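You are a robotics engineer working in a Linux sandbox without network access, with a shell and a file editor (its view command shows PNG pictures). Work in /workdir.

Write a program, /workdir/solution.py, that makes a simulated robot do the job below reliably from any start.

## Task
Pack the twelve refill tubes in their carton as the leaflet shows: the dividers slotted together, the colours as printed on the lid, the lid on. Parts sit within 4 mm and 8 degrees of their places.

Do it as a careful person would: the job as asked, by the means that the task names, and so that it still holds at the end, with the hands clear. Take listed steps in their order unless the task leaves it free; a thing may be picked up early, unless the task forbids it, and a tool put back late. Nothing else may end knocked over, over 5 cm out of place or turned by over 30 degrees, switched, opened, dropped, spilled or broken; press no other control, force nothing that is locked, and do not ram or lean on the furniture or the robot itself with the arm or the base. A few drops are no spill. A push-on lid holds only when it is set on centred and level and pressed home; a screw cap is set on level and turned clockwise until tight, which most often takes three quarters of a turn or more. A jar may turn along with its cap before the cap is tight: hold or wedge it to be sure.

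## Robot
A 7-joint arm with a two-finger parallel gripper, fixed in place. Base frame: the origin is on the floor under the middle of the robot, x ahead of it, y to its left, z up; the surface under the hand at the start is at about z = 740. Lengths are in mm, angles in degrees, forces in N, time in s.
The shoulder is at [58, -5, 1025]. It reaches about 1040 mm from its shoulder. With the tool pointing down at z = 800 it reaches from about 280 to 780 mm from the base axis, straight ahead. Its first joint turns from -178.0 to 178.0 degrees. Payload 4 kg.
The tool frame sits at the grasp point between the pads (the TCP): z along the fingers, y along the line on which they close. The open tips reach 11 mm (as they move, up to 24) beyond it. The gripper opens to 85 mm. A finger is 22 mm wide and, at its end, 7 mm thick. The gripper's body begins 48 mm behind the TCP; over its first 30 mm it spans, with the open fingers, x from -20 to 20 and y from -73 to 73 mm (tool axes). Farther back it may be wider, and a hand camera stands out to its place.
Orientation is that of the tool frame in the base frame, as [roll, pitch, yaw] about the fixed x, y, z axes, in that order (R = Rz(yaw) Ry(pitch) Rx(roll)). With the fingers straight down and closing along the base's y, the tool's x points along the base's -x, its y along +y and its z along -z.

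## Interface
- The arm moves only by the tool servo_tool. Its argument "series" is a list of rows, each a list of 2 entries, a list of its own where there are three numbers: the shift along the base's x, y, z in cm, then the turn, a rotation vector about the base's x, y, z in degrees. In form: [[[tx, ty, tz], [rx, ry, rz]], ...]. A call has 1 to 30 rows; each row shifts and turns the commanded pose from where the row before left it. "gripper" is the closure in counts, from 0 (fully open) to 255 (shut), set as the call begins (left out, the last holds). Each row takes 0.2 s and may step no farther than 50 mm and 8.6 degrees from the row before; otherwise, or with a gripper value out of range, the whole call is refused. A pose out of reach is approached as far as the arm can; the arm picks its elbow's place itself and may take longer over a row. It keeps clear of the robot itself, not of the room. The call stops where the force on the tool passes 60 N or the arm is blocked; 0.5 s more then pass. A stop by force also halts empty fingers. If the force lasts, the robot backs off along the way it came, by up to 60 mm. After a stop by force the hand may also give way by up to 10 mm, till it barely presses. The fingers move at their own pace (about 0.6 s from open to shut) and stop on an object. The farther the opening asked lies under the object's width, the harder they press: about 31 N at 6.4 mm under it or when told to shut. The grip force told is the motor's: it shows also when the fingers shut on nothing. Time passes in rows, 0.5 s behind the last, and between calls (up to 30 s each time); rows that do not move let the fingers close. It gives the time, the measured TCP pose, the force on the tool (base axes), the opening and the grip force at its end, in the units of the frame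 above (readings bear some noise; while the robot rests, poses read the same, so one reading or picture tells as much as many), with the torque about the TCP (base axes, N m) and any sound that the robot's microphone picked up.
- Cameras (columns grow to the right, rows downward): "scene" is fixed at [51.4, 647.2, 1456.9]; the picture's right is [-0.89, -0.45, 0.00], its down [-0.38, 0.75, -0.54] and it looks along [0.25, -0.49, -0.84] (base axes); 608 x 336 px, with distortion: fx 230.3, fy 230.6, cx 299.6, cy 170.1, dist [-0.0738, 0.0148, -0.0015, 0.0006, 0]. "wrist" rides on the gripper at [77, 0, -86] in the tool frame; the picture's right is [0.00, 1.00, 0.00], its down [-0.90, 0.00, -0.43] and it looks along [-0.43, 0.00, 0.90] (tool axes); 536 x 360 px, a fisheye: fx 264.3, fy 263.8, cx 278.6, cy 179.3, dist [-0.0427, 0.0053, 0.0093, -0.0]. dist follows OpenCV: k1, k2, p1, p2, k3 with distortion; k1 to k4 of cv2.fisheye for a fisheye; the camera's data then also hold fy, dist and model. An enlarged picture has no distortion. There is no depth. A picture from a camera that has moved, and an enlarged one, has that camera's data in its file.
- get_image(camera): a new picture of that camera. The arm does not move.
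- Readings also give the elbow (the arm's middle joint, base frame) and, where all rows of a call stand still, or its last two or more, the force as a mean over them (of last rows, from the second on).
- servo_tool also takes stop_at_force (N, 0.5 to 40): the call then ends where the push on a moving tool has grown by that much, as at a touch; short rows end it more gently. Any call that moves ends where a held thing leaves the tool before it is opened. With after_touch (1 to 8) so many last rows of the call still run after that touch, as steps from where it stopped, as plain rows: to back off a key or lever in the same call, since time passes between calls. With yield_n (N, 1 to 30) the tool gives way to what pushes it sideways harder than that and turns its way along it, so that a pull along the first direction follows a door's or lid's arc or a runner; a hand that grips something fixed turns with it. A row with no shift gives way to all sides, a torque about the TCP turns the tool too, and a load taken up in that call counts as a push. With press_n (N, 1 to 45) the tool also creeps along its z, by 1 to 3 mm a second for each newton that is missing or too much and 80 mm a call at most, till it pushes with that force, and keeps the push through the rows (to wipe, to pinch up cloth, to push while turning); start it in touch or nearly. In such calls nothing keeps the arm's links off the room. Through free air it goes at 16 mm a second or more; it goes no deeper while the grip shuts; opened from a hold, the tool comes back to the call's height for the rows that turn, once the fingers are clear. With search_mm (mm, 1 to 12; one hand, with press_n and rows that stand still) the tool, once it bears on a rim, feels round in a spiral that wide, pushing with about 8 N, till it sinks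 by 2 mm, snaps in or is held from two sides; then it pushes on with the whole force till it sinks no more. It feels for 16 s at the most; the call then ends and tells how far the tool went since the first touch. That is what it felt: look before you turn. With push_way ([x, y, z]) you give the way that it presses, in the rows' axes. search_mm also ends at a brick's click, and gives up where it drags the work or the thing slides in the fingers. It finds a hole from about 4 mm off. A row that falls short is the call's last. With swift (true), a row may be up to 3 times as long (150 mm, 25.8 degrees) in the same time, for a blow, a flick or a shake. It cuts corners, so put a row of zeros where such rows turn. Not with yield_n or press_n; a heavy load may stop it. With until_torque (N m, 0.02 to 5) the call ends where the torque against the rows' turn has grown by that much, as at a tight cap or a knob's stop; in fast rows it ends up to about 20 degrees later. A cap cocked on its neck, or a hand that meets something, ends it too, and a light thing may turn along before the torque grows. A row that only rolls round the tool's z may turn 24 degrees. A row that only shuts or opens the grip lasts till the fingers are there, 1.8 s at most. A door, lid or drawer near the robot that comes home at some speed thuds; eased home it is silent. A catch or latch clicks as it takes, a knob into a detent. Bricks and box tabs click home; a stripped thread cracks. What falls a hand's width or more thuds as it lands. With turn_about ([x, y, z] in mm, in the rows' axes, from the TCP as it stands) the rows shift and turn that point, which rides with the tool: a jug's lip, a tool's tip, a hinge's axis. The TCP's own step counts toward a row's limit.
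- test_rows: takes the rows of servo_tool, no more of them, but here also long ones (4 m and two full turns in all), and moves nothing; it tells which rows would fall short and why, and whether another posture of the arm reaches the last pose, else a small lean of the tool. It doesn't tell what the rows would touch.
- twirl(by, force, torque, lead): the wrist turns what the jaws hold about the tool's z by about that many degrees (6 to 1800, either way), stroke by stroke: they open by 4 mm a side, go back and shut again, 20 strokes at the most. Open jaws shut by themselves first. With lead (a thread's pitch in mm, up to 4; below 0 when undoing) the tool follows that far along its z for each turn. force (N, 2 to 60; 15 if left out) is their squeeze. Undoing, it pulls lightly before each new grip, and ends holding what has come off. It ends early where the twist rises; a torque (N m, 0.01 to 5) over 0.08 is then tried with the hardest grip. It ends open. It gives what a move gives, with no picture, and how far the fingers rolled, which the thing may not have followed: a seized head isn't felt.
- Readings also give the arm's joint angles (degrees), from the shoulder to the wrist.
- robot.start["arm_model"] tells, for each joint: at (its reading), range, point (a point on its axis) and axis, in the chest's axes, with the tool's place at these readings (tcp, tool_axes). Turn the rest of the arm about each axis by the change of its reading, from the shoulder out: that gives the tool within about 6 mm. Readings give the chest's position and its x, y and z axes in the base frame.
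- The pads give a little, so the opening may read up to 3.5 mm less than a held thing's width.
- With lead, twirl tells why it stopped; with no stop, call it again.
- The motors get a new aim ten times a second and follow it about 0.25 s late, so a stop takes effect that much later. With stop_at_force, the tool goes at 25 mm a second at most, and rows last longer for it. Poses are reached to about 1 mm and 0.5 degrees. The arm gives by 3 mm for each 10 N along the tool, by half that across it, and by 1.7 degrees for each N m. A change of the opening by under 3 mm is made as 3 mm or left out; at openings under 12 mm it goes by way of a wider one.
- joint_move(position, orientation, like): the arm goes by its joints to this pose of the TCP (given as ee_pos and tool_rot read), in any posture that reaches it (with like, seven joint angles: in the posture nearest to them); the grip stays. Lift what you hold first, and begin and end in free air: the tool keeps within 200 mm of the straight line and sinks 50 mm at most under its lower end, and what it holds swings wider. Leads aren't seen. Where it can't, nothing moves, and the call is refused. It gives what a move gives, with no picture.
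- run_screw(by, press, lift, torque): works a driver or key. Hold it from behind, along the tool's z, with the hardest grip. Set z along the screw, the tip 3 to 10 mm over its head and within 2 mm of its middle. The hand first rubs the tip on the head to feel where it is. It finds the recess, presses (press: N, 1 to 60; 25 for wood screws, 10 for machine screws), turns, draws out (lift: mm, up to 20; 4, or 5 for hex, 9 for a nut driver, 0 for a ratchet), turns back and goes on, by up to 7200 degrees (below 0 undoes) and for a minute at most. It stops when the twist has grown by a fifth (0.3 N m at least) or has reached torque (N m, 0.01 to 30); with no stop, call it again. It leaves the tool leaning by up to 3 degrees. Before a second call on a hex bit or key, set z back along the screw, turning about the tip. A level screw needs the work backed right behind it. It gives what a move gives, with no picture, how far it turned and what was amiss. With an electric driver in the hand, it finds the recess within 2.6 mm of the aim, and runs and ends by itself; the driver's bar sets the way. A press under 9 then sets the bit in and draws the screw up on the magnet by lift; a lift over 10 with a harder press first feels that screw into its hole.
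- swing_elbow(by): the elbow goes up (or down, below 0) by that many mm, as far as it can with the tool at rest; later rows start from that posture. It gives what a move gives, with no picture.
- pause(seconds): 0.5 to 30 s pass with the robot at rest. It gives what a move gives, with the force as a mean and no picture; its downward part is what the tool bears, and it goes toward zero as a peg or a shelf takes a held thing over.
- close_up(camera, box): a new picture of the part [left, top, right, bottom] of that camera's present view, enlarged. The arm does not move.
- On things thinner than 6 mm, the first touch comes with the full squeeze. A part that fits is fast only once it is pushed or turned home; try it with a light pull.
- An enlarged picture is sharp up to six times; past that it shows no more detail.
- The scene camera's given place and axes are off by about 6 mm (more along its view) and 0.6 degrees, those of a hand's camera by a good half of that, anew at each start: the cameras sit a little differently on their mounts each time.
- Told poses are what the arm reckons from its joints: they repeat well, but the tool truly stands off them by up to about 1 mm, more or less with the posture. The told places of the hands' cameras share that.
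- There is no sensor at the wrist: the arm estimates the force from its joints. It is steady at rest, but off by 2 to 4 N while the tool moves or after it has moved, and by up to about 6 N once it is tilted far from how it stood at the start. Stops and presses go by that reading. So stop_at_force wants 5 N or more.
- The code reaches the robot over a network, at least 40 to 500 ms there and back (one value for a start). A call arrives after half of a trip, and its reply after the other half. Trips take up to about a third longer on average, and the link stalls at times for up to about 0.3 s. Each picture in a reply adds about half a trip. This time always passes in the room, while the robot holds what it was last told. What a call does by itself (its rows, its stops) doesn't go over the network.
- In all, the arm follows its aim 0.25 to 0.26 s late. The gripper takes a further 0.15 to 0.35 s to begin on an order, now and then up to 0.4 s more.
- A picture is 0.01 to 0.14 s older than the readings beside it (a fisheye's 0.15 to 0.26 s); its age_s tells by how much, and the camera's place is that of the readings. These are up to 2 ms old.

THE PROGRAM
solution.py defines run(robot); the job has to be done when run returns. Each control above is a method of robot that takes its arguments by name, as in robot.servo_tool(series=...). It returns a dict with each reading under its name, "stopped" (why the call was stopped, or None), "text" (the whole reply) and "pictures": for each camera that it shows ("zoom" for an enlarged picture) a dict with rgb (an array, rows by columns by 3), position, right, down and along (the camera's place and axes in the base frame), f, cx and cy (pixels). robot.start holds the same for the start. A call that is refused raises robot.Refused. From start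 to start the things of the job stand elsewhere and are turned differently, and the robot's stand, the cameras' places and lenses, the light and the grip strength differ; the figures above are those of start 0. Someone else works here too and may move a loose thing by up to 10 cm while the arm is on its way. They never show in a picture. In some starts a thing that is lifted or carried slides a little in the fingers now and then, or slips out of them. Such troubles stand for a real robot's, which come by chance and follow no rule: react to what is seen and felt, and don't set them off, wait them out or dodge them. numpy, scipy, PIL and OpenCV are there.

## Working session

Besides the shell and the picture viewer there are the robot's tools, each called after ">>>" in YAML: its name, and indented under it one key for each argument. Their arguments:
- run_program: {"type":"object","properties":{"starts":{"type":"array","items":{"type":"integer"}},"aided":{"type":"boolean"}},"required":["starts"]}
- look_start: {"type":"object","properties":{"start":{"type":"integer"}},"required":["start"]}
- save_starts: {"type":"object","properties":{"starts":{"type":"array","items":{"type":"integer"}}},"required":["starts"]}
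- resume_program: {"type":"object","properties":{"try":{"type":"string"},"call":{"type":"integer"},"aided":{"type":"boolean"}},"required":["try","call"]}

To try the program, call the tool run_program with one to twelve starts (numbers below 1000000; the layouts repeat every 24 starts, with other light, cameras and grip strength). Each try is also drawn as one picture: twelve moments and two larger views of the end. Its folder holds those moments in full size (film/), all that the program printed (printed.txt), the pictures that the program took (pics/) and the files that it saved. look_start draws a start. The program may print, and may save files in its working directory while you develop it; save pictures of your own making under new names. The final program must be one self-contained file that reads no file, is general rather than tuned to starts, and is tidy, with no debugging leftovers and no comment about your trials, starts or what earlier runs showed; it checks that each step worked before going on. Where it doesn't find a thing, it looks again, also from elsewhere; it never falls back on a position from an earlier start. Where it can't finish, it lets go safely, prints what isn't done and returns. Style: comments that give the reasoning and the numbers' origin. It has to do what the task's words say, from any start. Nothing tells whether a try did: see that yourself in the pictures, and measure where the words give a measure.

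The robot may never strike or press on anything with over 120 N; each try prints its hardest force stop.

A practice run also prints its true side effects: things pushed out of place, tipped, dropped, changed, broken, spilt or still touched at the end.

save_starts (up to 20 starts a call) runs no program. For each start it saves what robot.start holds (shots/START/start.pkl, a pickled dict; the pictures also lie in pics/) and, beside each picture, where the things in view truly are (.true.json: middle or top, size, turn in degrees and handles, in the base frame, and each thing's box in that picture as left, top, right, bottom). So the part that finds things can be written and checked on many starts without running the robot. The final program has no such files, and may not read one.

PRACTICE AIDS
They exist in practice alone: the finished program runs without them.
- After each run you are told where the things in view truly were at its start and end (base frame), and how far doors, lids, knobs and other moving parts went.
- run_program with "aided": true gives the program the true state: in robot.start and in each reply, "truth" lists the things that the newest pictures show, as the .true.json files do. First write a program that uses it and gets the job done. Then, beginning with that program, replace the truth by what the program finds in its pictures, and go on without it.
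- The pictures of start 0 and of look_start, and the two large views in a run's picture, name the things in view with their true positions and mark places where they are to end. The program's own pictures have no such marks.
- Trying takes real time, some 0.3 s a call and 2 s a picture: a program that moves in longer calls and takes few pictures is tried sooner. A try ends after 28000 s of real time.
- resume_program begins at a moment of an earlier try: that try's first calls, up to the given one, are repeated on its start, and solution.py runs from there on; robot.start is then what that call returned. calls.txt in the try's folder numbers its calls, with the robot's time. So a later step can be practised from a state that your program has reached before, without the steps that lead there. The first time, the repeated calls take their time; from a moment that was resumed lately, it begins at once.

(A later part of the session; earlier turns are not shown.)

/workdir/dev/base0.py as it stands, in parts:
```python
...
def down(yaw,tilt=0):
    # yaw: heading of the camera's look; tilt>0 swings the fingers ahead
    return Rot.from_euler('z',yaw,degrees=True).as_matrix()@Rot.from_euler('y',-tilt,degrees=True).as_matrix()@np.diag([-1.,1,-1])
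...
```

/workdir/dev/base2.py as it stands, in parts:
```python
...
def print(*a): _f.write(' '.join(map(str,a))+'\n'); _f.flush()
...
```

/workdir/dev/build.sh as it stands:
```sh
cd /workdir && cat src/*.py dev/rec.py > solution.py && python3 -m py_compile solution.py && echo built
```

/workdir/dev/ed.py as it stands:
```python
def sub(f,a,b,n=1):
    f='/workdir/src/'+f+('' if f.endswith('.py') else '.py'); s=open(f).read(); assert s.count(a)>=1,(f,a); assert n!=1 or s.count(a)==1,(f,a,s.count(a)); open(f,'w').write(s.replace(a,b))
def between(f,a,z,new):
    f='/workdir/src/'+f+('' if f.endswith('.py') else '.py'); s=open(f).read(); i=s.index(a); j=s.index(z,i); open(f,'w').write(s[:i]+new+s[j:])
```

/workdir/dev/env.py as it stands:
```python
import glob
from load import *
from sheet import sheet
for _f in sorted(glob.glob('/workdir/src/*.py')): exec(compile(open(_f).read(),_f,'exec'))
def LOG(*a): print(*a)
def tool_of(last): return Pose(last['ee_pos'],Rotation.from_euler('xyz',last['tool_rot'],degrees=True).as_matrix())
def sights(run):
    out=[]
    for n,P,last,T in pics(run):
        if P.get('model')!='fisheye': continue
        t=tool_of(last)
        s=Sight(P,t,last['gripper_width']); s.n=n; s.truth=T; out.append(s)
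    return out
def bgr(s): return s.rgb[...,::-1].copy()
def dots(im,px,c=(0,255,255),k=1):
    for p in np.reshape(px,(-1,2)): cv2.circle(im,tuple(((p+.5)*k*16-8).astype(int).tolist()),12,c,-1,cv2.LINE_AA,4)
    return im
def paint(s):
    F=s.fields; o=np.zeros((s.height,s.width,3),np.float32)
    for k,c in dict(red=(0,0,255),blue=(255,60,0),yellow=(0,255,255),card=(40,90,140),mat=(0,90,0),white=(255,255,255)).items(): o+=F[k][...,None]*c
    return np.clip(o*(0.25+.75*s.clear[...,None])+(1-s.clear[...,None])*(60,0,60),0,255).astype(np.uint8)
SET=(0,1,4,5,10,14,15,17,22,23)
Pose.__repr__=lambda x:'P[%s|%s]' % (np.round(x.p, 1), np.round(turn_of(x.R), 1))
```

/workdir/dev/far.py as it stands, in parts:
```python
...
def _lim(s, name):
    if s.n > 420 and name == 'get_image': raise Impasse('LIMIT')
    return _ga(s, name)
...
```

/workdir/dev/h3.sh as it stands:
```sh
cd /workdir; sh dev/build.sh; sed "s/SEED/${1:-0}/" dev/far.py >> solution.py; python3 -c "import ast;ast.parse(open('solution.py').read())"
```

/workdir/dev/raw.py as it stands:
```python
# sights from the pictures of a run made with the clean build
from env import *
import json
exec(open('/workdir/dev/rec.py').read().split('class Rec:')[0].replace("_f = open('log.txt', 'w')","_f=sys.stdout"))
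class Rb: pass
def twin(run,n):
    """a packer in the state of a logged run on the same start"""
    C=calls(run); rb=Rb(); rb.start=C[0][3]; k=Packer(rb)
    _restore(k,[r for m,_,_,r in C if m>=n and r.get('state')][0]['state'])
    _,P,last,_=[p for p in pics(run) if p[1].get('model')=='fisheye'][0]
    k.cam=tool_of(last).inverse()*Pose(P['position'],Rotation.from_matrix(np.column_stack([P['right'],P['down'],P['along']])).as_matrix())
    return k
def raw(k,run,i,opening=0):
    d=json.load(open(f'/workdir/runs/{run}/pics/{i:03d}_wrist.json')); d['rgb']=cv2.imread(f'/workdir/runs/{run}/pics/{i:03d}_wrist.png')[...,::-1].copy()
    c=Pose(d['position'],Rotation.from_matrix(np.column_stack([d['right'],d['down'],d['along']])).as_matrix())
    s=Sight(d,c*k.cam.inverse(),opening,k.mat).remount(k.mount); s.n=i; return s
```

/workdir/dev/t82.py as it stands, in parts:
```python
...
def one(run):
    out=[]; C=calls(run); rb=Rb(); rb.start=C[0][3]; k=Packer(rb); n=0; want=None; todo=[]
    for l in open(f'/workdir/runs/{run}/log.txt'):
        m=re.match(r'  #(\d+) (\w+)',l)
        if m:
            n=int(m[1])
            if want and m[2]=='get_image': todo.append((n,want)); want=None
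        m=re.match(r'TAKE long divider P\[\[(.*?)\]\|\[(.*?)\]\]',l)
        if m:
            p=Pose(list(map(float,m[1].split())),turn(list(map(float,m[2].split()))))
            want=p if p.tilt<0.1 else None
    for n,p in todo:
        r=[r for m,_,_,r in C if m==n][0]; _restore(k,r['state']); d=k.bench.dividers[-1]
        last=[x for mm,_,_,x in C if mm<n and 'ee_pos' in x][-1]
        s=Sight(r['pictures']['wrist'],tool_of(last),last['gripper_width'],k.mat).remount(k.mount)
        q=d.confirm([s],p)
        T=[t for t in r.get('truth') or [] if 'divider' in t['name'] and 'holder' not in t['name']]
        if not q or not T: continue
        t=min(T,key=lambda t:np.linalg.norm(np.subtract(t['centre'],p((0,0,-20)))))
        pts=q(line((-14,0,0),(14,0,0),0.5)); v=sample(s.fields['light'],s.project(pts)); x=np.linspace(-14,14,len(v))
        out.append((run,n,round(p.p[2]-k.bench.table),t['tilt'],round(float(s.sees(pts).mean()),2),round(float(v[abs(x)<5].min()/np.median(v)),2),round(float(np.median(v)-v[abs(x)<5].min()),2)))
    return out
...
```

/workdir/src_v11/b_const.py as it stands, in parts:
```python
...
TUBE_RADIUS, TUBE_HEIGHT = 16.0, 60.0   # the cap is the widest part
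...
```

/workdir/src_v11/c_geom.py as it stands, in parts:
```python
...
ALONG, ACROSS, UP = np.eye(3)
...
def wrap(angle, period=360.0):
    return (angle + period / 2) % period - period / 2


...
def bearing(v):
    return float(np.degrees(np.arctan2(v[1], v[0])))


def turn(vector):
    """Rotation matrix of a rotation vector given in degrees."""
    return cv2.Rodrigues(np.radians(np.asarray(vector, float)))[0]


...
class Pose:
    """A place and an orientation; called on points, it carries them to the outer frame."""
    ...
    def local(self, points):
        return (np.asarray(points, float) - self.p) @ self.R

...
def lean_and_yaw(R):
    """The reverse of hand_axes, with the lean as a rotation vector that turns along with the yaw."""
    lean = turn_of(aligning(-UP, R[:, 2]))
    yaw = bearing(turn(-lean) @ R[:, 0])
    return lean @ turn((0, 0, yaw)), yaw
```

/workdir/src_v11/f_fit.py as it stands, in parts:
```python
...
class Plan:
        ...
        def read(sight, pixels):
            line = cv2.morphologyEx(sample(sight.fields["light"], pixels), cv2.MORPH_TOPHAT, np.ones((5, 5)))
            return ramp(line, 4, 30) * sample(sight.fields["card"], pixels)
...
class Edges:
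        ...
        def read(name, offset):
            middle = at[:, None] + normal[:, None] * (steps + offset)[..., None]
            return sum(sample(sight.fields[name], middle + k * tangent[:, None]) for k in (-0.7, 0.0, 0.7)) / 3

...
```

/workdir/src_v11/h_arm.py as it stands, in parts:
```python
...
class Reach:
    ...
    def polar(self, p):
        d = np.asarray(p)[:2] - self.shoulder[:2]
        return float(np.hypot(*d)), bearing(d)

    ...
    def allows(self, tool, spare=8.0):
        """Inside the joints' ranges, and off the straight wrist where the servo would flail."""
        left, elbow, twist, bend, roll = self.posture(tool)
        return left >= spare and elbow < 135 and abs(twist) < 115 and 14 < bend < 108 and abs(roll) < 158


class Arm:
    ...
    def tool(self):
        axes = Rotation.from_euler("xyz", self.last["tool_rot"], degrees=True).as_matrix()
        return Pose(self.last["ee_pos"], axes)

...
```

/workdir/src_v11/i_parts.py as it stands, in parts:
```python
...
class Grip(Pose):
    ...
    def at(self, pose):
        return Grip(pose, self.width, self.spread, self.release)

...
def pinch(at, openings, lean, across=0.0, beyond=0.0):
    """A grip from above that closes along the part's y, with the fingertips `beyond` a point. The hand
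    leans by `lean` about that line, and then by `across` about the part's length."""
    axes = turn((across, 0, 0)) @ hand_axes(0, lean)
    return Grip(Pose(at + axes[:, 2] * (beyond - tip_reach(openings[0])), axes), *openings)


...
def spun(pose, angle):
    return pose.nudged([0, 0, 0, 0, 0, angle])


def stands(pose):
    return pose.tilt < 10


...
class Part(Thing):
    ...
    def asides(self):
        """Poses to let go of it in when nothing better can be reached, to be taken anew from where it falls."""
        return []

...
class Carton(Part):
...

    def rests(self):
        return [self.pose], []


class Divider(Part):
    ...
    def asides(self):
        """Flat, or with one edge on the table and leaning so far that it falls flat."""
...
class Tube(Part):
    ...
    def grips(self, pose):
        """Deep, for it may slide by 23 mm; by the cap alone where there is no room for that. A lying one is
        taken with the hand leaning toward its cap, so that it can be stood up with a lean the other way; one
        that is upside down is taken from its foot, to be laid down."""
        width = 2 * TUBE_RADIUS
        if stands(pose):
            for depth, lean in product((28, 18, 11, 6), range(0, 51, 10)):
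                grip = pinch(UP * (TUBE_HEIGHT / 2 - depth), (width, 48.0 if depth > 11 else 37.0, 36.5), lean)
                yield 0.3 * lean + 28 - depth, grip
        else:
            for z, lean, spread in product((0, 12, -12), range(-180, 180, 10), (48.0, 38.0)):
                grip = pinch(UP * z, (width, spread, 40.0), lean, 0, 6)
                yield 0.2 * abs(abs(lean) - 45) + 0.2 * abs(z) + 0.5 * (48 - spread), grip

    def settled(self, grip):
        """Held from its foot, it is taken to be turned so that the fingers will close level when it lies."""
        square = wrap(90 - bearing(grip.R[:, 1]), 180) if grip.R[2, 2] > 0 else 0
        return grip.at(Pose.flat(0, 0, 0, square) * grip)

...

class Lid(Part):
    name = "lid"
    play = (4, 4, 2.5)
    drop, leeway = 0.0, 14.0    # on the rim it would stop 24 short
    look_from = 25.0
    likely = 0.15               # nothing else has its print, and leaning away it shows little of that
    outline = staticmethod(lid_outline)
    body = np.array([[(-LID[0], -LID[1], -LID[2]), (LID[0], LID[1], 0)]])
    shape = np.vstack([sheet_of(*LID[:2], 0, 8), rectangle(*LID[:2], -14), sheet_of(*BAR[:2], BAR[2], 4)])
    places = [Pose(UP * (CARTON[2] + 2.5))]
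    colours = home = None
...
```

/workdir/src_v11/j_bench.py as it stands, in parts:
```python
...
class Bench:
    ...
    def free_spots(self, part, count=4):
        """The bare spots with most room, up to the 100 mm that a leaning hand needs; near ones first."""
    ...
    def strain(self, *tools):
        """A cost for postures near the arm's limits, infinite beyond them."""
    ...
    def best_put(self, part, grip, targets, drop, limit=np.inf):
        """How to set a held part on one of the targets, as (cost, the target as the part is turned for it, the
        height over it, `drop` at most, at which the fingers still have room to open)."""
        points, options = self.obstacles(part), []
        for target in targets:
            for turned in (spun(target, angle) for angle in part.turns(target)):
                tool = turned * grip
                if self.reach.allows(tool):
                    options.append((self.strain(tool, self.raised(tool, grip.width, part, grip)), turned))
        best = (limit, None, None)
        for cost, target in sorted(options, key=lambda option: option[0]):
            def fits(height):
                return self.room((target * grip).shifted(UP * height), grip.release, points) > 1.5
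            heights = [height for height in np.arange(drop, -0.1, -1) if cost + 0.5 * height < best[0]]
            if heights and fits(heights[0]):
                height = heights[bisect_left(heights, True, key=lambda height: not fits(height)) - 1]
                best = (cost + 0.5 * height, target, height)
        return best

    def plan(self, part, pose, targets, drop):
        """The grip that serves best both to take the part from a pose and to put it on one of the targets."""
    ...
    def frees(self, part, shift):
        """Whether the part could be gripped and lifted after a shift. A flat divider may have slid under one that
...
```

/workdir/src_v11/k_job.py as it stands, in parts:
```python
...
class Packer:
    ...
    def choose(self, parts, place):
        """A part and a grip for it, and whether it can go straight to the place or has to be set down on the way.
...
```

```bash
cd /workdir/dev; cat > t87.py <<'E'
from raw import *
import re,time,raw as RW
from multiprocessing import Pool
import builtins
def one(s):
    run=f'080_start{s}'; L=open(f'/workdir/runs/{run}/log.txt').read(); L=L[L.rindex('DROP'):]
    out=[]
    for j in (0,-1):
        pos=[m.start() for m in re.finditer('^SLIDE',L,re.M)][j]
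        n=int(re.findall(r'#(\d+) ',L[pos:])[0])
        import env; env.LOG=RW.LOG=lambda *a:None
        k=twin(run,n); b=k.bench; t=[t for t in b.tubes if t.pose and not stands(t.pose)][0]
        r,az=k.reach.polar(t.pose.p); t0=time.time(); res='none'
        if b.frees(t,np.zeros(3)):
            res='frees only'
            for i,(targets,drop) in enumerate(b.rests(t)):
                g=b.plan(t,t.pose,targets,drop)
                if g: res=f'list {i} width {g.width} lean {np.round(lean_and_yaw((t.pose*g).R)[0])}'; break
        out.append(f'{s} r {r:.0f} cap-dir {wrap(bearing(t.pose.R[:,2])-az):.0f} leaflet {np.round(b.leaflet.pose.local(t.pose.p))} -> {res} {time.time()-t0:.1f}s')
    return '\n'.join(out)
print('\n'.join(Pool(4).map(one,(300,301,303,304,305,306,310,311))))
E
python3 t87.py | grep -v ^mount; cat > p3.py <<'E'
from ed import *
sub('i_parts','''        that is upside down is taken from its foot, to be laid down."""''','''        that is upside down is taken from its foot, to be laid down. Far out and lying crosswise, it can only
        be reached by its ends, as that lets the hand lean outward."""''')
sub('i_parts','''                yield 0.2 * abs(abs(lean) - 45) + 0.2 * abs(z) + 0.5 * (48 - spread), grip
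''','''                yield 0.2 * abs(abs(lean) - 45) + 0.2 * abs(z) + 0.5 * (48 - spread), grip
            for yaw, lean in product((90, -90), range(-60, 61, 10)):
                grip = pinch((0, 0, 0), (TUBE_HEIGHT, 78.0, 72.0), lean, 0, 6)
                yield 20 + 0.1 * abs(lean), grip.at(spun(Pose((0, 0, 0), self.postures[0]), yaw) * grip)
''')
sub('i_parts','''        """Held from its foot, it is taken to be turned so that the fingers will close level when it lies."""
        square = wrap(90 - bearing(grip.R[:, 1]), 180) if grip.R[2, 2] > 0 else 0
''','''        """It is taken to be turned so that, when it is laid down, the fingers will close level if they hold it
        from its foot, and point straight down if they hold it by its ends."""
        square = wrap(90 - bearing(grip.R[:, 1]), 180) if grip.R[2, 2] > 0 else 0
        if grip.width == TUBE_HEIGHT:
            square = wrap(-bearing(grip.R[:, 2]), 180)
''')
between('i_parts','''    def rests(self):
        """Standing on a free spot; and''','''

class Lid''','''    def asides(self, turns=range(0, 360, 45)):
        """Lying on a free spot, with the cap turned by these angles from the way outward."""
        return [Pose(spot + UP * TUBE_RADIUS, turn((0, 0, self.bench.reach.polar(spot)[1] + by)) @ self.postures[0])
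                for spot, by in product(self.bench.free_spots(self), turns)]

    def rests(self):
        """Standing on a free spot; and, on the way there, lying with the cap toward the robot."""
        return [Pose(spot + UP * TUBE_HEIGHT / 2) for spot in self.bench.free_spots(self)], self.asides((180, 135, -135))
''')
E
PYTHONPATH=. python3 p3.py; echo after; python3 t87.py | grep -v ^mount; cat ../src/c_hand.py; grep -n "LEAFLET\|TUBE_" ../src/b_const.py
```

```text
300 r 850 cap-dir -85 leaflet [640. -90.  17.] -> none 0.1s
300 r 841 cap-dir -85 leaflet [634. -97.  17.] -> none 0.1s
301 r 776 cap-dir 88 leaflet [461.  22.  18.] -> none 0.1s
301 r 912 cap-dir 77 leaflet [528. 143.  27.] -> none 0.1s
303 r 887 cap-dir -79 leaflet [277. 158.  17.] -> none 0.0s
303 r 835 cap-dir -75 leaflet [266. 106.  17.] -> none 0.1s
304 r 871 cap-dir -93 leaflet [350.  97.  16.] -> none 0.0s
304 r 942 cap-dir -65 leaflet [358. 169.  16.] -> none 0.1s
305 r 807 cap-dir 78 leaflet [ 365. -138.   17.] -> none 0.0s
305 r 838 cap-dir 57 leaflet [ 431. -151.   17.] -> none 0.0s
306 r 824 cap-dir 111 leaflet [-317.  -11.   17.] -> none 0.1s
306 r 947 cap-dir 70 leaflet [-367.  101.   17.] -> none 0.0s
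310 r 790 cap-dir -90 leaflet [-166.  -99.   16.] -> none 0.1s
310 r 845 cap-dir -73 leaflet [-227.  -61.   16.] -> none 0.0s
311 r 794 cap-dir -76 leaflet [322. 132.  16.] -> none 0.1s
311 r 854 cap-dir -70 leaflet [259. 186.  16.] -> none 0.0s
after
300 r 850 cap-dir -85 leaflet [640. -90.  17.] -> list 1 width 60.0 lean [ -0. -30.   0.] 27.7s
300 r 841 cap-dir -85 leaflet [634. -97.  17.] -> list 1 width 60.0 lean [ -0. -30.   0.] 27.2s
301 r 776 cap-dir 88 leaflet [461.  22.  18.] -> list 1 width 60.0 lean [ -0. -20.   0.] 31.4s
301 r 912 cap-dir 77 leaflet [528. 143.  27.] -> list 1 width 60.0 lean [ -3. -40.   0.] 30.8s
303 r 887 cap-dir -79 leaflet [277. 158.  17.] -> list 1 width 60.0 lean [  0. -40.   0.] 67.5s
303 r 835 cap-dir -75 leaflet [266. 106.  17.] -> none 0.1s
304 r 871 cap-dir -93 leaflet [350.  97.  16.] -> list 1 width 60.0 lean [ -0. -30.   0.] 33.6s
304 r 942 cap-dir -65 leaflet [358. 169.  16.] -> none 0.1s
305 r 807 cap-dir 78 leaflet [ 365. -138.   17.] -> list 1 width 60.0 lean [ -0. -20.   0.] 27.2s
305 r 838 cap-dir 57 leaflet [ 431. -151.   17.] -> list 1 width 60.0 lean [ -0. -30.   0.] 27.7s
306 r 824 cap-dir 111 leaflet [-317.  -11.   17.] -> list 1 width 60.0 lean [  0. -30.   0.] 23.0s
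306 r 947 cap-dir 70 leaflet [-367.  101.   17.] -> list 1 width 60.0 lean [  0. -50.   0.] 19.7s
310 r 790 cap-dir -90 leaflet [-166.  -99.   16.] -> list 1 width 60.0 lean [  0. -20.   0.] 27.6s
310 r 845 cap-dir -73 leaflet [-227.  -61.   16.] -> list 1 width 60.0 lean [  0. -30.   0.] 16.7s
311 r 794 cap-dir -76 leaflet [322. 132.  16.] -> list 1 width 60.0 lean [ -0. -20.   0.] 23.3s
311 r 854 cap-dir -70 leaflet [259. 186.  16.] -> list 1 width 60.0 lean [ -0. -30.   0.] 14.0s


# ---------------------------------------------------------------- the hand's shape

def tip_reach(opening):
    """How far the fingertips stand beyond the TCP: they swing on 57 mm links, 11 mm when open."""
    return np.sqrt(57.15 ** 2 - (opening / 2 - 4.9) ** 2) - 32.6


def hand_boxes(opening):
    """The hand as boxes (low corner, high corner) in the tool frame; the camera sees the first nine."""
    tip, y = tip_reach(opening), opening / 2
    finger = [((-11, y, tip - 6.5), (11, y + 7, tip)),
              ((-11, y, tip - 42), (11, y + 13.3, tip - 6.5)),
              ((-19, y, tip - 62), (19, y + 33, tip - 42)),
              ((-19, 0.8 * y, -80), (19, max(y + 33, 63), tip - 62))]
    mirrored = [((x0, -y1, z0), (x1, -y0, z1)) for (x0, y0, z0), (x1, y1, z1) in finger]
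    rest = [((-20, -40, -85), (20, 40, -48)),       # palm
            ((-52, -45, -150), (45, 45, -80)),      # motor
            ((45, -18, -130), (102, 18, -76)),      # camera
            ((40, -47, -180), (84, 47, -126)),      # the arm's own camera housing
            ((-50, -50, -350), (50, 50, -150))]     # wrist
    return np.array(finger + mirrored + rest, float)


def box_corners(low, high):
    return np.array([(x, y, z) for x in (low[0], high[0]) for y in (low[1], high[1]) for z in (low[2], high[2])])


def lowest(boxes, frame):
    """The height of the lowest corner of boxes that ride on a frame."""
    return float(frame.p[2] + np.minimum(boxes[:, 0] * frame.R[2], boxes[:, 1] * frame.R[2]).sum(1).min())


def clearance(boxes, frame, points):
    """The least distance from the points to boxes that ride on `frame`; below 0 inside one."""
    if not len(points):
        return np.inf
    local = frame.local(points)[:, None]
    outside = np.maximum(boxes[:, 0] - local, local - boxes[:, 1])
    return float((np.linalg.norm(np.maximum(outside, 0), axis=-1) + np.minimum(outside.max(-1), 0)).min())
16:TUBE_RADIUS, TUBE_HEIGHT = 16.0, 60.0   # the cap is the widest part
23:LEAFLET = np.array([210.0, 297.0, 27.0])  # an A3 sheet: half width, slant height, lean back in degrees
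```

```bash
cd /workdir/dev; cat > t88.py <<'E'
from raw import *
import re,time,cProfile,pstats,env,raw as RW
run='080_start305'; L=open(f'/workdir/runs/{run}/log.txt').read(); L=L[L.rindex('DROP'):]
n=int(re.findall(r'#(\d+) ',L[L.index('SLIDE'):])[0]); k=twin(run,n); b=k.bench; t=[t for t in b.tubes if t.pose and not stands(t.pose)][0]
env.LOG=lambda *a:print(round(time.time()-t0,1),a[0],a[3:5]); t0=time.time()
cProfile.run('k.choose([t],Tube.places[5])','/tmp/prof'); pstats.Stats('/tmp/prof').sort_stats('cumtime').print_stats(14)
E
python3 t88.py | cut -c1-150 | grep -v '^$'; nproc
```

```text
mount [ 0.42 -1.25 -8.25  0.31 -0.2   0.2 ] P[[391.8 527.1 740.9]|[ 0.   0.  49.4]]
0.3 plan (inf, None)
3.0 plan (inf, None)
3.3 plan (np.float64(9.10139161962058), array([  0., -50.,   0.]))
3.6 plan (np.float64(9.10139161962058), array([  0., -50.,   0.]))
6.2 plan (inf, None)
7.0 plan (np.float64(9.667081216081915), array([  0., -70.,   0.]))
7.9 plan (np.float64(9.667081216081904), array([  0., -70.,   0.]))
9.8 plan (inf, None)
10.2 plan (np.float64(9.061698558125016), array([  0., -50.,   0.]))
10.8 plan (np.float64(11.350728763122213), array([  0., -70.,   0.]))
13.8 plan (inf, None)
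14.5 plan (np.float64(8.76956497326984), array([-0., 60.,  0.]))
15.0 plan (np.float64(7.189916952978365), array([  0., -50.,   0.]))
15.0 plan (np.float64(22.420672576402993), array([90., -0.,  0.]))
Fri Dec 25 09:55:01 2026    /tmp/prof
         5831817 function calls (5831034 primitive calls) in 15.043 seconds
   Ordered by: cumulative time
   List reduced from 230 to 14 due to restriction <14>
   ncalls  tottime  percall  cumtime  percall filename:lineno(function)
        1    0.000    0.000   15.043   15.043 {built-in method builtins.exec}
        1    0.000    0.000   15.043   15.043 <string>:1(<module>)
        1    0.000    0.000   15.043   15.043 /workdir/src/k_job.py:209(choose)
       14    0.014    0.001   14.989    1.071 /workdir/src/j_bench.py:143(plan)
        3    0.001    0.000   14.755    4.918 /workdir/src/j_bench.py:158(rests)
      246    0.071    0.000   13.275    0.054 /workdir/src/j_bench.py:124(best_put)
     6941    0.499    0.000    8.597    0.001 /workdir/src/j_bench.py:56(room)
     6185    0.015    0.000    7.652    0.001 /workdir/src/j_bench.py:135(fits)
     6953    2.073    0.000    7.058    0.001 /workdir/src/c_hand.py:35(clearance)
   264343    5.684    0.000    5.684    0.000 {method 'reduce' of 'numpy.ufunc' objects}
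    82630    1.116    0.000    4.603    0.000 /workdir/src/h_arm.py:24(posture)
    60854    0.048    0.000    3.459    0.000 /workdir/src/h_arm.py:42(allows)
     6953    0.004    0.000    3.336    0.000 {method 'max' of 'numpy.ndarray' objects}
2
```

```bash
cd /workdir/dev; cat > p4.py <<'E'
from ed import *
sub('j_bench','''                if self.reach.allows(tool):
                    options.append((self.strain(tool, self.raised''','''                if tool.R[2, 2] < -0.2 and self.reach.allows(tool):
                    options.append((self.strain(tool, self.raised''')
E
PYTHONPATH=. python3 p4.py; python3 t88.py | head -16 | tail -2; cd ..; sed -i 's/if s.n > 420/if s.n > 330/; s/print(. | ..join(l for l in out if not l.startswith(.Not packed.)))/import itertools; print(" | ".join(k + (" x%d" % n if (n := len(list(g))) > 1 else "") for k, g in itertools.groupby(l for l in out if not l.startswith("Not packed"))))/' dev/far.py; tail -3 dev/far.py; sh dev/h3.sh 1
```

```text
5.5 plan (np.float64(22.420672576402993), array([90., -0.,  0.]))
Fri Dec 25 09:55:21 2026    /tmp/prof
        builtins.print = old
        import itertools; print(" | ".join(k + (" x%d" % n if (n := len(list(g))) > 1 else "") for k, g in itertools.groupby(l for l in out if not l.startswith("Not packed"))))
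run = _run2
built
```

>>> run_program:
  starts: [300,301,303,304,305,306,310,311]
  aided: true

```text
start 300: the program ran to its end; ended at 631 s after 259 calls; force stops 0; side effects: none; picture: runs/081_start300/film.png
truly, at the start (base frame, mm): tube carton middle [437.0, 413.0, 775.0], turned -47.0 degrees; short divider middle [94.0, 551.0, 770.0], turned 34.0 degrees; short divider middle [112.0, 525.0, 770.0], turned 34.0 degrees; short divider middle [130.0, 498.0, 770.0], turned 34.0 degrees; short divider middle [148.0, 472.0, 770.0], turned 34.0 degrees; short divider middle [166.0, 445.0, 770.0], turned 34.0 degrees; long divider middle [185.0, 601.0, 770.0], turned -47.0 degrees; red refill tube middle [448.0, 561.0, 770.0], turned -65.0 degrees; blue refill tube middle [593.0, 261.0, 770.0], turned 108.0 degrees; yellow refill tube middle [236.0, 325.0, 770.0], turned -115.0 degrees; yellow refill tube middle [784.0, 88.0, 770.0], turned -166.0 degrees; red refill tube middle [621.0, 190.0, 770.0], turned 14.0 degrees; blue refill tube middle [539.0, 483.0, 770.0], turned 68.0 degrees; blue refill tube middle [370.0, 199.0, 770.0], turned -25.0 degrees; red refill tube middle [619.0, 400.0, 770.0], turned 35.0 degrees; yellow refill tube middle [274.0, 437.0, 770.0], turned 172.0 degrees
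truly, at the end (base frame, mm): tube carton middle [437.0, 413.0, 775.0], turned -47.0 degrees; short divider middle [94.0, 551.0, 770.0], turned 34.0 degrees; short divider middle [112.0, 525.0, 770.0], turned 34.0 degrees; short divider middle [130.0, 498.0, 770.0], turned 34.0 degrees; short divider middle [148.0, 472.0, 770.0], turned 34.0 degrees; short divider middle [166.0, 445.0, 770.0], turned 34.0 degrees; long divider middle [185.0, 601.0, 770.0], turned -47.0 degrees; red refill tube middle [448.0, 561.0, 770.0], turned -65.0 degrees; blue refill tube middle [593.0, 261.0, 770.0], turned 108.0 degrees; yellow refill tube middle [236.0, 325.0, 770.0], turned -115.0 degrees; yellow refill tube middle [784.0, 88.0, 770.0], turned -166.0 degrees; red refill tube middle [497.0, 318.0, 773.0], turned -58.0 degrees; blue refill tube middle [346.0, 477.0, 773.0], turned -92.0 degrees; blue refill tube middle [469.0, 412.0, 773.0], turned -166.0 degrees; red refill tube middle [619.0, 400.0, 770.0], turned 35.0 degrees; yellow refill tube middle [274.0, 437.0, 770.0], turned 172.0 degrees
RECOVERED red tube 788 74 | RECOVERED blue tube 716 75 | RECOVERED blue tube 762 45

start 301: the program ran to its end; ended at 729 s after 305 calls; force stops 0; side effects: none; picture: runs/081_start301/film.png
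truly, at the start (base frame, mm): tube carton middle [346.0, 582.0, 775.0], turned -54.0 degrees; short divider middle [-80.0, 689.0, 770.0], turned 42.0 degrees; short divider middle [-59.0, 665.0, 770.0], turned 42.0 degrees; short divider middle [-37.0, 641.0, 770.0], turned 42.0 degrees; short divider middle [-16.0, 617.0, 770.0], turned 42.0 degrees; short divider middle [5.0, 593.0, 770.0], turned 42.0 degrees; long divider middle [85.0, 656.0, 770.0], turned -34.0 degrees; red refill tube middle [363.0, 388.0, 770.0], turned -134.0 degrees; blue refill tube middle [389.0, 323.0, 770.0], turned -52.0 degrees; yellow refill tube middle [691.0, 411.0, 770.0], turned -17.0 degrees; yellow refill tube middle [533.0, 130.0, 770.0], turned -84.0 degrees; red refill tube middle [588.0, 404.0, 770.0], turned 161.0 degrees; blue refill tube middle [478.0, 424.0, 770.0], turned 93.0 degrees; blue refill tube middle [651.0, 289.0, 770.0], turned 32.0 degrees; red refill tube middle [247.0, 341.0, 770.0], turned -151.0 degrees; yellow refill tube middle [467.0, 212.0, 770.0], turned 130.0 degrees
truly, at the end (base frame, mm): tube carton middle [346.0, 582.0, 775.0], turned -54.0 degrees; short divider middle [-80.0, 689.0, 770.0], turned 42.0 degrees; short divider middle [-59.0, 665.0, 770.0], turned 42.0 degrees; short divider middle [-37.0, 641.0, 770.0], turned 42.0 degrees; short divider middle [-16.0, 617.0, 770.0], turned 42.0 degrees; short divider middle [5.0, 593.0, 770.0], turned 42.0 degrees; long divider middle [85.0, 656.0, 770.0], turned -34.0 degrees; red refill tube middle [363.0, 388.0, 770.0], turned -134.0 degrees; blue refill tube middle [389.0, 323.0, 770.0], turned -52.0 degrees; yellow refill tube middle [393.0, 480.0, 773.0], turned 17.0 degrees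; yellow refill tube middle [264.0, 659.0, 773.0], turned -118.0 degrees; red refill tube middle [588.0, 402.0, 770.0], turned 161.0 degrees; blue refill tube middle [478.0, 424.0, 770.0], turned 93.0 degrees; blue refill tube middle [377.0, 577.0, 773.0], turned 84.0 degrees; red refill tube middle [247.0, 341.0, 770.0], turned -151.0 degrees; yellow refill tube middle [467.0, 212.0, 770.0], turned 130.0 degrees
RECOVERED yellow tube 721 79 | RECOVERED yellow tube 757 74 | RECOVERED blue tube 724 86

start 303: the program ran to its end; ended at 692 s after 282 calls; force stops 0; side effects: none; picture: runs/081_start303/film.png
truly, at the start (base frame, mm): tube carton middle [335.0, 505.0, 775.0], turned -42.0 degrees; short divider middle [17.0, 572.0, 770.0], turned 54.0 degrees; short divider middle [43.0, 553.0, 770.0], turned 54.0 degrees; short divider middle [69.0, 534.0, 770.0], turned 54.0 degrees; short divider middle [95.0, 516.0, 770.0], turned 54.0 degrees; short divider middle [121.0, 497.0, 770.0], turned 54.0 degrees; long divider middle [53.0, 698.0, 770.0], turned -51.0 degrees; red refill tube middle [516.0, 379.0, 770.0], turned -107.0 degrees; blue refill tube middle [506.0, 189.0, 770.0], turned -67.0 degrees; yellow refill tube middle [653.0, 143.0, 770.0], turned 50.0 degrees; yellow refill tube middle [488.0, 323.0, 770.0], turned 125.0 degrees; red refill tube middle [265.0, 417.0, 770.0], turned -11.0 degrees; blue refill tube middle [243.0, 303.0, 770.0], turned 138.0 degrees; blue refill tube middle [496.0, 485.0, 770.0], turned -11.0 degrees; red refill tube middle [640.0, 309.0, 770.0], turned 20.0 degrees; yellow refill tube middle [383.0, 306.0, 770.0], turned -160.0 degrees
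truly, at the end (base frame, mm): tube carton middle [335.0, 505.0, 775.0], turned -42.0 degrees; short divider middle [17.0, 572.0, 770.0], turned 54.0 degrees; short divider middle [43.0, 553.0, 770.0], turned 54.0 degrees; short divider middle [69.0, 534.0, 770.0], turned 54.0 degrees; short divider middle [95.0, 516.0, 770.0], turned 54.0 degrees; short divider middle [121.0, 497.0, 770.0], turned 54.0 degrees; long divider middle [53.0, 698.0, 770.0], turned -51.0 degrees; red refill tube middle [366.0, 507.0, 773.0], turned 171.0 degrees; blue refill tube middle [506.0, 189.0, 770.0], turned -67.0 degrees; yellow refill tube middle [653.0, 143.0, 770.0], turned 50.0 degrees; yellow refill tube middle [239.0, 562.0, 773.0], turned 57.0 degrees; red refill tube middle [265.0, 417.0, 770.0], turned -11.0 degrees; blue refill tube middle [243.0, 303.0, 770.0], turned 138.0 degrees; blue refill tube middle [496.0, 485.0, 770.0], turned -11.0 degrees; red refill tube middle [640.0, 309.0, 770.0], turned 20.0 degrees; yellow refill tube middle [383.0, 306.0, 770.0], turned -160.0 degrees
Again: the red tube could not be taken where it lay | RECOVERED red tube 791 97 | RECOVERED yellow tube 819 45 | RECOVERED red tube 754 73

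start 304: the program ran to its end; ended at 736 s after 305 calls; force stops 1, the hardest at 60 N; side effects: none; picture: runs/081_start304/film.png
truly, at the start (base frame, mm): tube carton middle [375.0, 480.0, 775.0], turned -46.0 degrees; short divider middle [54.0, 593.0, 770.0], turned 42.0 degrees; short divider middle [75.0, 569.0, 770.0], turned 42.0 degrees; short divider middle [97.0, 545.0, 770.0], turned 42.0 degrees; short divider middle [118.0, 521.0, 770.0], turned 42.0 degrees; short divider middle [139.0, 497.0, 770.0], turned 42.0 degrees; long divider middle [131.0, 652.0, 770.0], turned -42.0 degrees; red refill tube middle [645.0, 237.0, 770.0], turned -66.0 degrees; blue refill tube middle [782.0, 315.0, 770.0], turned -132.0 degrees; yellow refill tube middle [578.0, 406.0, 770.0], turned -174.0 degrees; yellow refill tube middle [329.0, 315.0, 770.0], turned 90.0 degrees; red refill tube middle [562.0, 15.0, 770.0], turned -152.0 degrees; blue refill tube middle [514.0, 491.0, 770.0], turned -52.0 degrees; blue refill tube middle [286.0, 366.0, 770.0], turned 101.0 degrees; red refill tube middle [697.0, 206.0, 770.0], turned 142.0 degrees; yellow refill tube middle [560.0, 166.0, 770.0], turned -125.0 degrees
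truly, at the end (base frame, mm): tube carton middle [375.0, 480.0, 775.0], turned -46.0 degrees; short divider middle [54.0, 593.0, 770.0], turned 42.0 degrees; short divider middle [75.0, 569.0, 770.0], turned 42.0 degrees; short divider middle [97.0, 545.0, 770.0], turned 42.0 degrees; short divider middle [118.0, 521.0, 770.0], turned 42.0 degrees; short divider middle [139.0, 497.0, 770.0], turned 42.0 degrees; long divider middle [131.0, 652.0, 770.0], turned -42.0 degrees; red refill tube middle [645.0, 237.0, 770.0], turned -66.0 degrees; blue refill tube middle [782.0, 315.0, 770.0], turned -132.0 degrees; yellow refill tube middle [578.0, 406.0, 770.0], turned -174.0 degrees; yellow refill tube middle [329.0, 315.0, 770.0], turned 90.0 degrees; red refill tube middle [436.0, 386.0, 773.0], turned -99.0 degrees; blue refill tube middle [514.0, 491.0, 770.0], turned -52.0 degrees; blue refill tube middle [286.0, 366.0, 770.0], turned 101.0 degrees; red refill tube middle [697.0, 206.0, 770.0], turned 142.0 degrees; yellow refill tube middle [282.0, 545.0, 773.0], turned -48.0 degrees
RECOVERED red tube 745 44 | RECOVERED yellow tube 711 74 | Again: the blue tube could not be taken where it lay x2 | RECOVERED blue tube 780 116

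start 305: the program ran to its end; ended at 669 s after 291 calls; force stops 0; side effects: none; picture: runs/081_start305/film.png
truly, at the start (base frame, mm): tube carton middle [393.0, 527.0, 775.0], turned 49.0 degrees; short divider middle [81.0, 633.0, 770.0], turned 45.0 degrees; short divider middle [103.0, 610.0, 770.0], turned 45.0 degrees; short divider middle [126.0, 587.0, 770.0], turned 45.0 degrees; short divider middle [148.0, 565.0, 770.0], turned 45.0 degrees; short divider middle [171.0, 542.0, 770.0], turned 45.0 degrees; long divider middle [171.0, 684.0, 770.0], turned -45.0 degrees; red refill tube middle [564.0, 515.0, 770.0], turned 135.0 degrees; blue refill tube middle [501.0, 414.0, 770.0], turned 130.0 degrees; yellow refill tube middle [566.0, 375.0, 770.0], turned 31.0 degrees; yellow refill tube middle [496.0, 188.0, 770.0], turned -34.0 degrees; red refill tube middle [546.0, 288.0, 770.0], turned 29.0 degrees; blue refill tube middle [396.0, 261.0, 770.0], turned 172.0 degrees; blue refill tube middle [655.0, 227.0, 770.0], turned 19.0 degrees; red refill tube middle [437.0, 216.0, 770.0], turned 1.0 degrees; yellow refill tube middle [320.0, 346.0, 770.0], turned -12.0 degrees
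truly, at the end (base frame, mm): tube carton middle [392.0, 527.0, 775.0], turned 49.0 degrees; short divider middle [81.0, 633.0, 770.0], turned 45.0 degrees; short divider middle [103.0, 610.0, 770.0], turned 45.0 degrees; short divider middle [126.0, 587.0, 770.0], turned 45.0 degrees; short divider middle [148.0, 565.0, 770.0], turned 45.0 degrees; short divider middle [171.0, 542.0, 770.0], turned 45.0 degrees; long divider middle [171.0, 684.0, 770.0], turned -45.0 degrees; red refill tube middle [564.0, 515.0, 770.0], turned 135.0 degrees; blue refill tube middle [394.0, 497.0, 773.0], turned -54.0 degrees; yellow refill tube middle [304.0, 458.0, 773.0], turned -175.0 degrees; yellow refill tube middle [496.0, 188.0, 770.0], turned -34.0 degrees; red refill tube middle [546.0, 288.0, 770.0], turned 29.0 degrees; blue refill tube middle [396.0, 261.0, 770.0], turned 172.0 degrees; blue refill tube middle [655.0, 227.0, 770.0], turned 19.0 degrees; red refill tube middle [437.0, 216.0, 770.0], turned 1.0 degrees; yellow refill tube middle [320.0, 346.0, 770.0], turned -12.0 degrees
RECOVERED yellow tube 721 54 | RECOVERED yellow tube 719 93 | RECOVERED blue tube 711 77

start 306: the program ran to its end; ended at 762 s after 331 calls; force stops 0; side effects: none; picture: runs/081_start306/film.png
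truly, at the start (base frame, mm): tube carton middle [469.0, 325.0, 775.0], turned 129.0 degrees; short divider middle [11.0, 567.0, 770.0], turned 64.0 degrees; short divider middle [40.0, 553.0, 770.0], turned 64.0 degrees; short divider middle [68.0, 539.0, 770.0], turned 64.0 degrees; short divider middle [97.0, 525.0, 770.0], turned 64.0 degrees; short divider middle [126.0, 511.0, 770.0], turned 64.0 degrees; long divider middle [226.0, 541.0, 770.0], turned -53.0 degrees; red refill tube middle [573.0, 122.0, 770.0], turned -100.0 degrees; blue refill tube middle [609.0, 422.0, 770.0], turned -118.0 degrees; yellow refill tube middle [690.0, 273.0, 770.0], turned -16.0 degrees; yellow refill tube middle [434.0, 134.0, 770.0], turned 134.0 degrees; red refill tube middle [644.0, 366.0, 770.0], turned 82.0 degrees; blue refill tube middle [326.0, 301.0, 770.0], turned -45.0 degrees; blue refill tube middle [624.0, -8.0, 770.0], turned 168.0 degrees; red refill tube middle [685.0, 113.0, 770.0], turned 78.0 degrees; yellow refill tube middle [755.0, 243.0, 770.0], turned -153.0 degrees
truly, at the end (base frame, mm): tube carton middle [468.0, 325.0, 775.0], turned 129.0 degrees; short divider middle [11.0, 567.0, 770.0], turned 64.0 degrees; short divider middle [40.0, 553.0, 770.0], turned 64.0 degrees; short divider middle [68.0, 539.0, 770.0], turned 64.0 degrees; short divider middle [97.0, 525.0, 770.0], turned 64.0 degrees; short divider middle [126.0, 511.0, 770.0], turned 64.0 degrees; long divider middle [226.0, 541.0, 770.0], turned -53.0 degrees; red refill tube middle [573.0, 122.0, 770.0], turned -100.0 degrees; blue refill tube middle [609.0, 422.0, 770.0], turned -118.0 degrees; yellow refill tube middle [382.0, 396.0, 773.0], turned 121.0 degrees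; yellow refill tube middle [434.0, 134.0, 770.0], turned 134.0 degrees; red refill tube middle [644.0, 366.0, 770.0], turned 82.0 degrees; blue refill tube middle [326.0, 301.0, 770.0], turned -45.0 degrees; blue refill tube middle [500.0, 321.0, 773.0], turned 137.0 degrees; red refill tube middle [685.0, 113.0, 770.0], turned 78.0 degrees; yellow refill tube middle [755.0, 243.0, 770.0], turned -153.0 degrees
RECOVERED red tube 771 47 | RECOVERED yellow tube 815 74 | Again: the blue tube could not be taken where it lay x3 | Again: the blue tube was not where it had been seen | RECOVERED blue tube 812 144

start 310: the program ran to its end; ended at 749 s after 308 calls; force stops 0; side effects: none; picture: runs/081_start310/film.png
truly, at the start (base frame, mm): tube carton middle [525.0, 465.0, 775.0], turned 128.0 degrees; short divider middle [90.0, 618.0, 770.0], turned 58.0 degrees; short divider middle [117.0, 601.0, 770.0], turned 58.0 degrees; short divider middle [144.0, 584.0, 770.0], turned 58.0 degrees; short divider middle [171.0, 567.0, 770.0], turned 58.0 degrees; short divider middle [198.0, 550.0, 770.0], turned 58.0 degrees; long divider middle [271.0, 617.0, 770.0], turned -42.0 degrees; red refill tube middle [421.0, 612.0, 770.0], turned -143.0 degrees; blue refill tube middle [656.0, 324.0, 770.0], turned -34.0 degrees; yellow refill tube middle [285.0, 501.0, 770.0], turned -68.0 degrees; yellow refill tube middle [726.0, 142.0, 770.0], turned 87.0 degrees; red refill tube middle [440.0, 263.0, 770.0], turned 35.0 degrees; blue refill tube middle [704.0, 217.0, 770.0], turned -104.0 degrees; blue refill tube middle [624.0, 173.0, 770.0], turned 157.0 degrees; red refill tube middle [691.0, 27.0, 770.0], turned 103.0 degrees;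 yellow refill tube middle [354.0, 421.0, 770.0], turned 41.0 degrees
truly, at the end (base frame, mm): tube carton middle [525.0, 465.0, 775.0], turned 128.0 degrees; short divider middle [90.0, 618.0, 770.0], turned 58.0 degrees; short divider middle [117.0, 601.0, 770.0], turned 58.0 degrees; short divider middle [144.0, 584.0, 770.0], turned 58.0 degrees; short divider middle [171.0, 567.0, 770.0], turned 58.0 degrees; short divider middle [198.0, 550.0, 770.0], turned 58.0 degrees; long divider middle [271.0, 617.0, 770.0], turned -42.0 degrees; red refill tube middle [421.0, 612.0, 770.0], turned -143.0 degrees; blue refill tube middle [439.0, 538.0, 773.0], turned -124.0 degrees; yellow refill tube middle [285.0, 501.0, 770.0], turned -68.0 degrees; yellow refill tube middle [726.0, 142.0, 770.0], turned 87.0 degrees; red refill tube middle [577.0, 366.0, 773.0], turned 27.0 degrees; blue refill tube middle [704.0, 217.0, 770.0], turned -104.0 degrees; blue refill tube middle [624.0, 173.0, 770.0], turned 157.0 degrees; red refill tube middle [691.0, 27.0, 770.0], turned 103.0 degrees; yellow refill tube middle [354.0, 421.0, 770.0], turned 41.0 degrees
RECOVERED red tube 806 72 | Again: the blue tube could not be taken where it lay | RECOVERED blue tube 773 97 | RECOVERED blue tube 740 74

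start 311: the program ran to its end; ended at 89 s after 39 calls; force stops 0; side effects: none; picture: runs/081_start311/film.png
truly, at the start (base frame, mm): tube carton middle [460.0, -511.0, 775.0], turned 177.0 degrees; short divider middle [764.0, -343.0, 770.0], turned -99.0 degrees; short divider middle [732.0, -338.0, 770.0], turned -99.0 degrees; short divider middle [701.0, -333.0, 770.0], turned -99.0 degrees; short divider middle [669.0, -329.0, 770.0], turned -99.0 degrees; short divider middle [637.0, -324.0, 770.0], turned -99.0 degrees; long divider middle [759.0, -443.0, 770.0], turned 177.0 degrees; red refill tube middle [35.0, -308.0, 770.0], turned 4.0 degrees; blue refill tube middle [43.0, -496.0, 770.0], turned 25.0 degrees; yellow refill tube middle [384.0, -403.0, 770.0], turned 143.0 degrees; yellow refill tube middle [173.0, -564.0, 770.0], turned 4.0 degrees; red refill tube middle [175.0, -492.0, 770.0], turned -179.0 degrees; blue refill tube middle [215.0, -376.0, 770.0], turned -77.0 degrees; blue refill tube middle [280.0, -454.0, 770.0], turned -63.0 degrees; red refill tube middle [115.0, -410.0, 770.0], turned 66.0 degrees; yellow refill tube middle [554.0, -294.0, 770.0], turned -33.0 degrees
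truly, at the end (base frame, mm): tube carton middle [460.0, -511.0, 775.0], turned 177.0 degrees; short divider middle [764.0, -343.0, 770.0], turned -99.0 degrees; short divider middle [732.0, -338.0, 770.0], turned -99.0 degrees; short divider middle [701.0, -333.0, 770.0], turned -99.0 degrees; short divider middle [669.0, -329.0, 770.0], turned -99.0 degrees; short divider middle [637.0, -324.0, 770.0], turned -99.0 degrees; long divider middle [759.0, -443.0, 770.0], turned 177.0 degrees; red refill tube middle [35.0, -308.0, 770.0], turned 4.0 degrees; blue refill tube middle [43.0, -496.0, 770.0], turned 25.0 degrees; yellow refill tube middle [384.0, -403.0, 770.0], turned 143.0 degrees; yellow refill tube middle [173.0, -564.0, 770.0], turned 4.0 degrees; red refill tube middle [175.0, -492.0, 770.0], turned -179.0 degrees; blue refill tube middle [215.0, -376.0, 770.0], turned -77.0 degrees; blue refill tube middle [280.0, -454.0, 770.0], turned -63.0 degrees; red refill tube middle [115.0, -410.0, 770.0], turned 66.0 degrees; yellow refill tube middle [554.0, -294.0, 770.0], turned -33.0 degrees
Stopped (TypeError): unsupported operand type(s) for *: 'NoneType' and 'Grip'
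```

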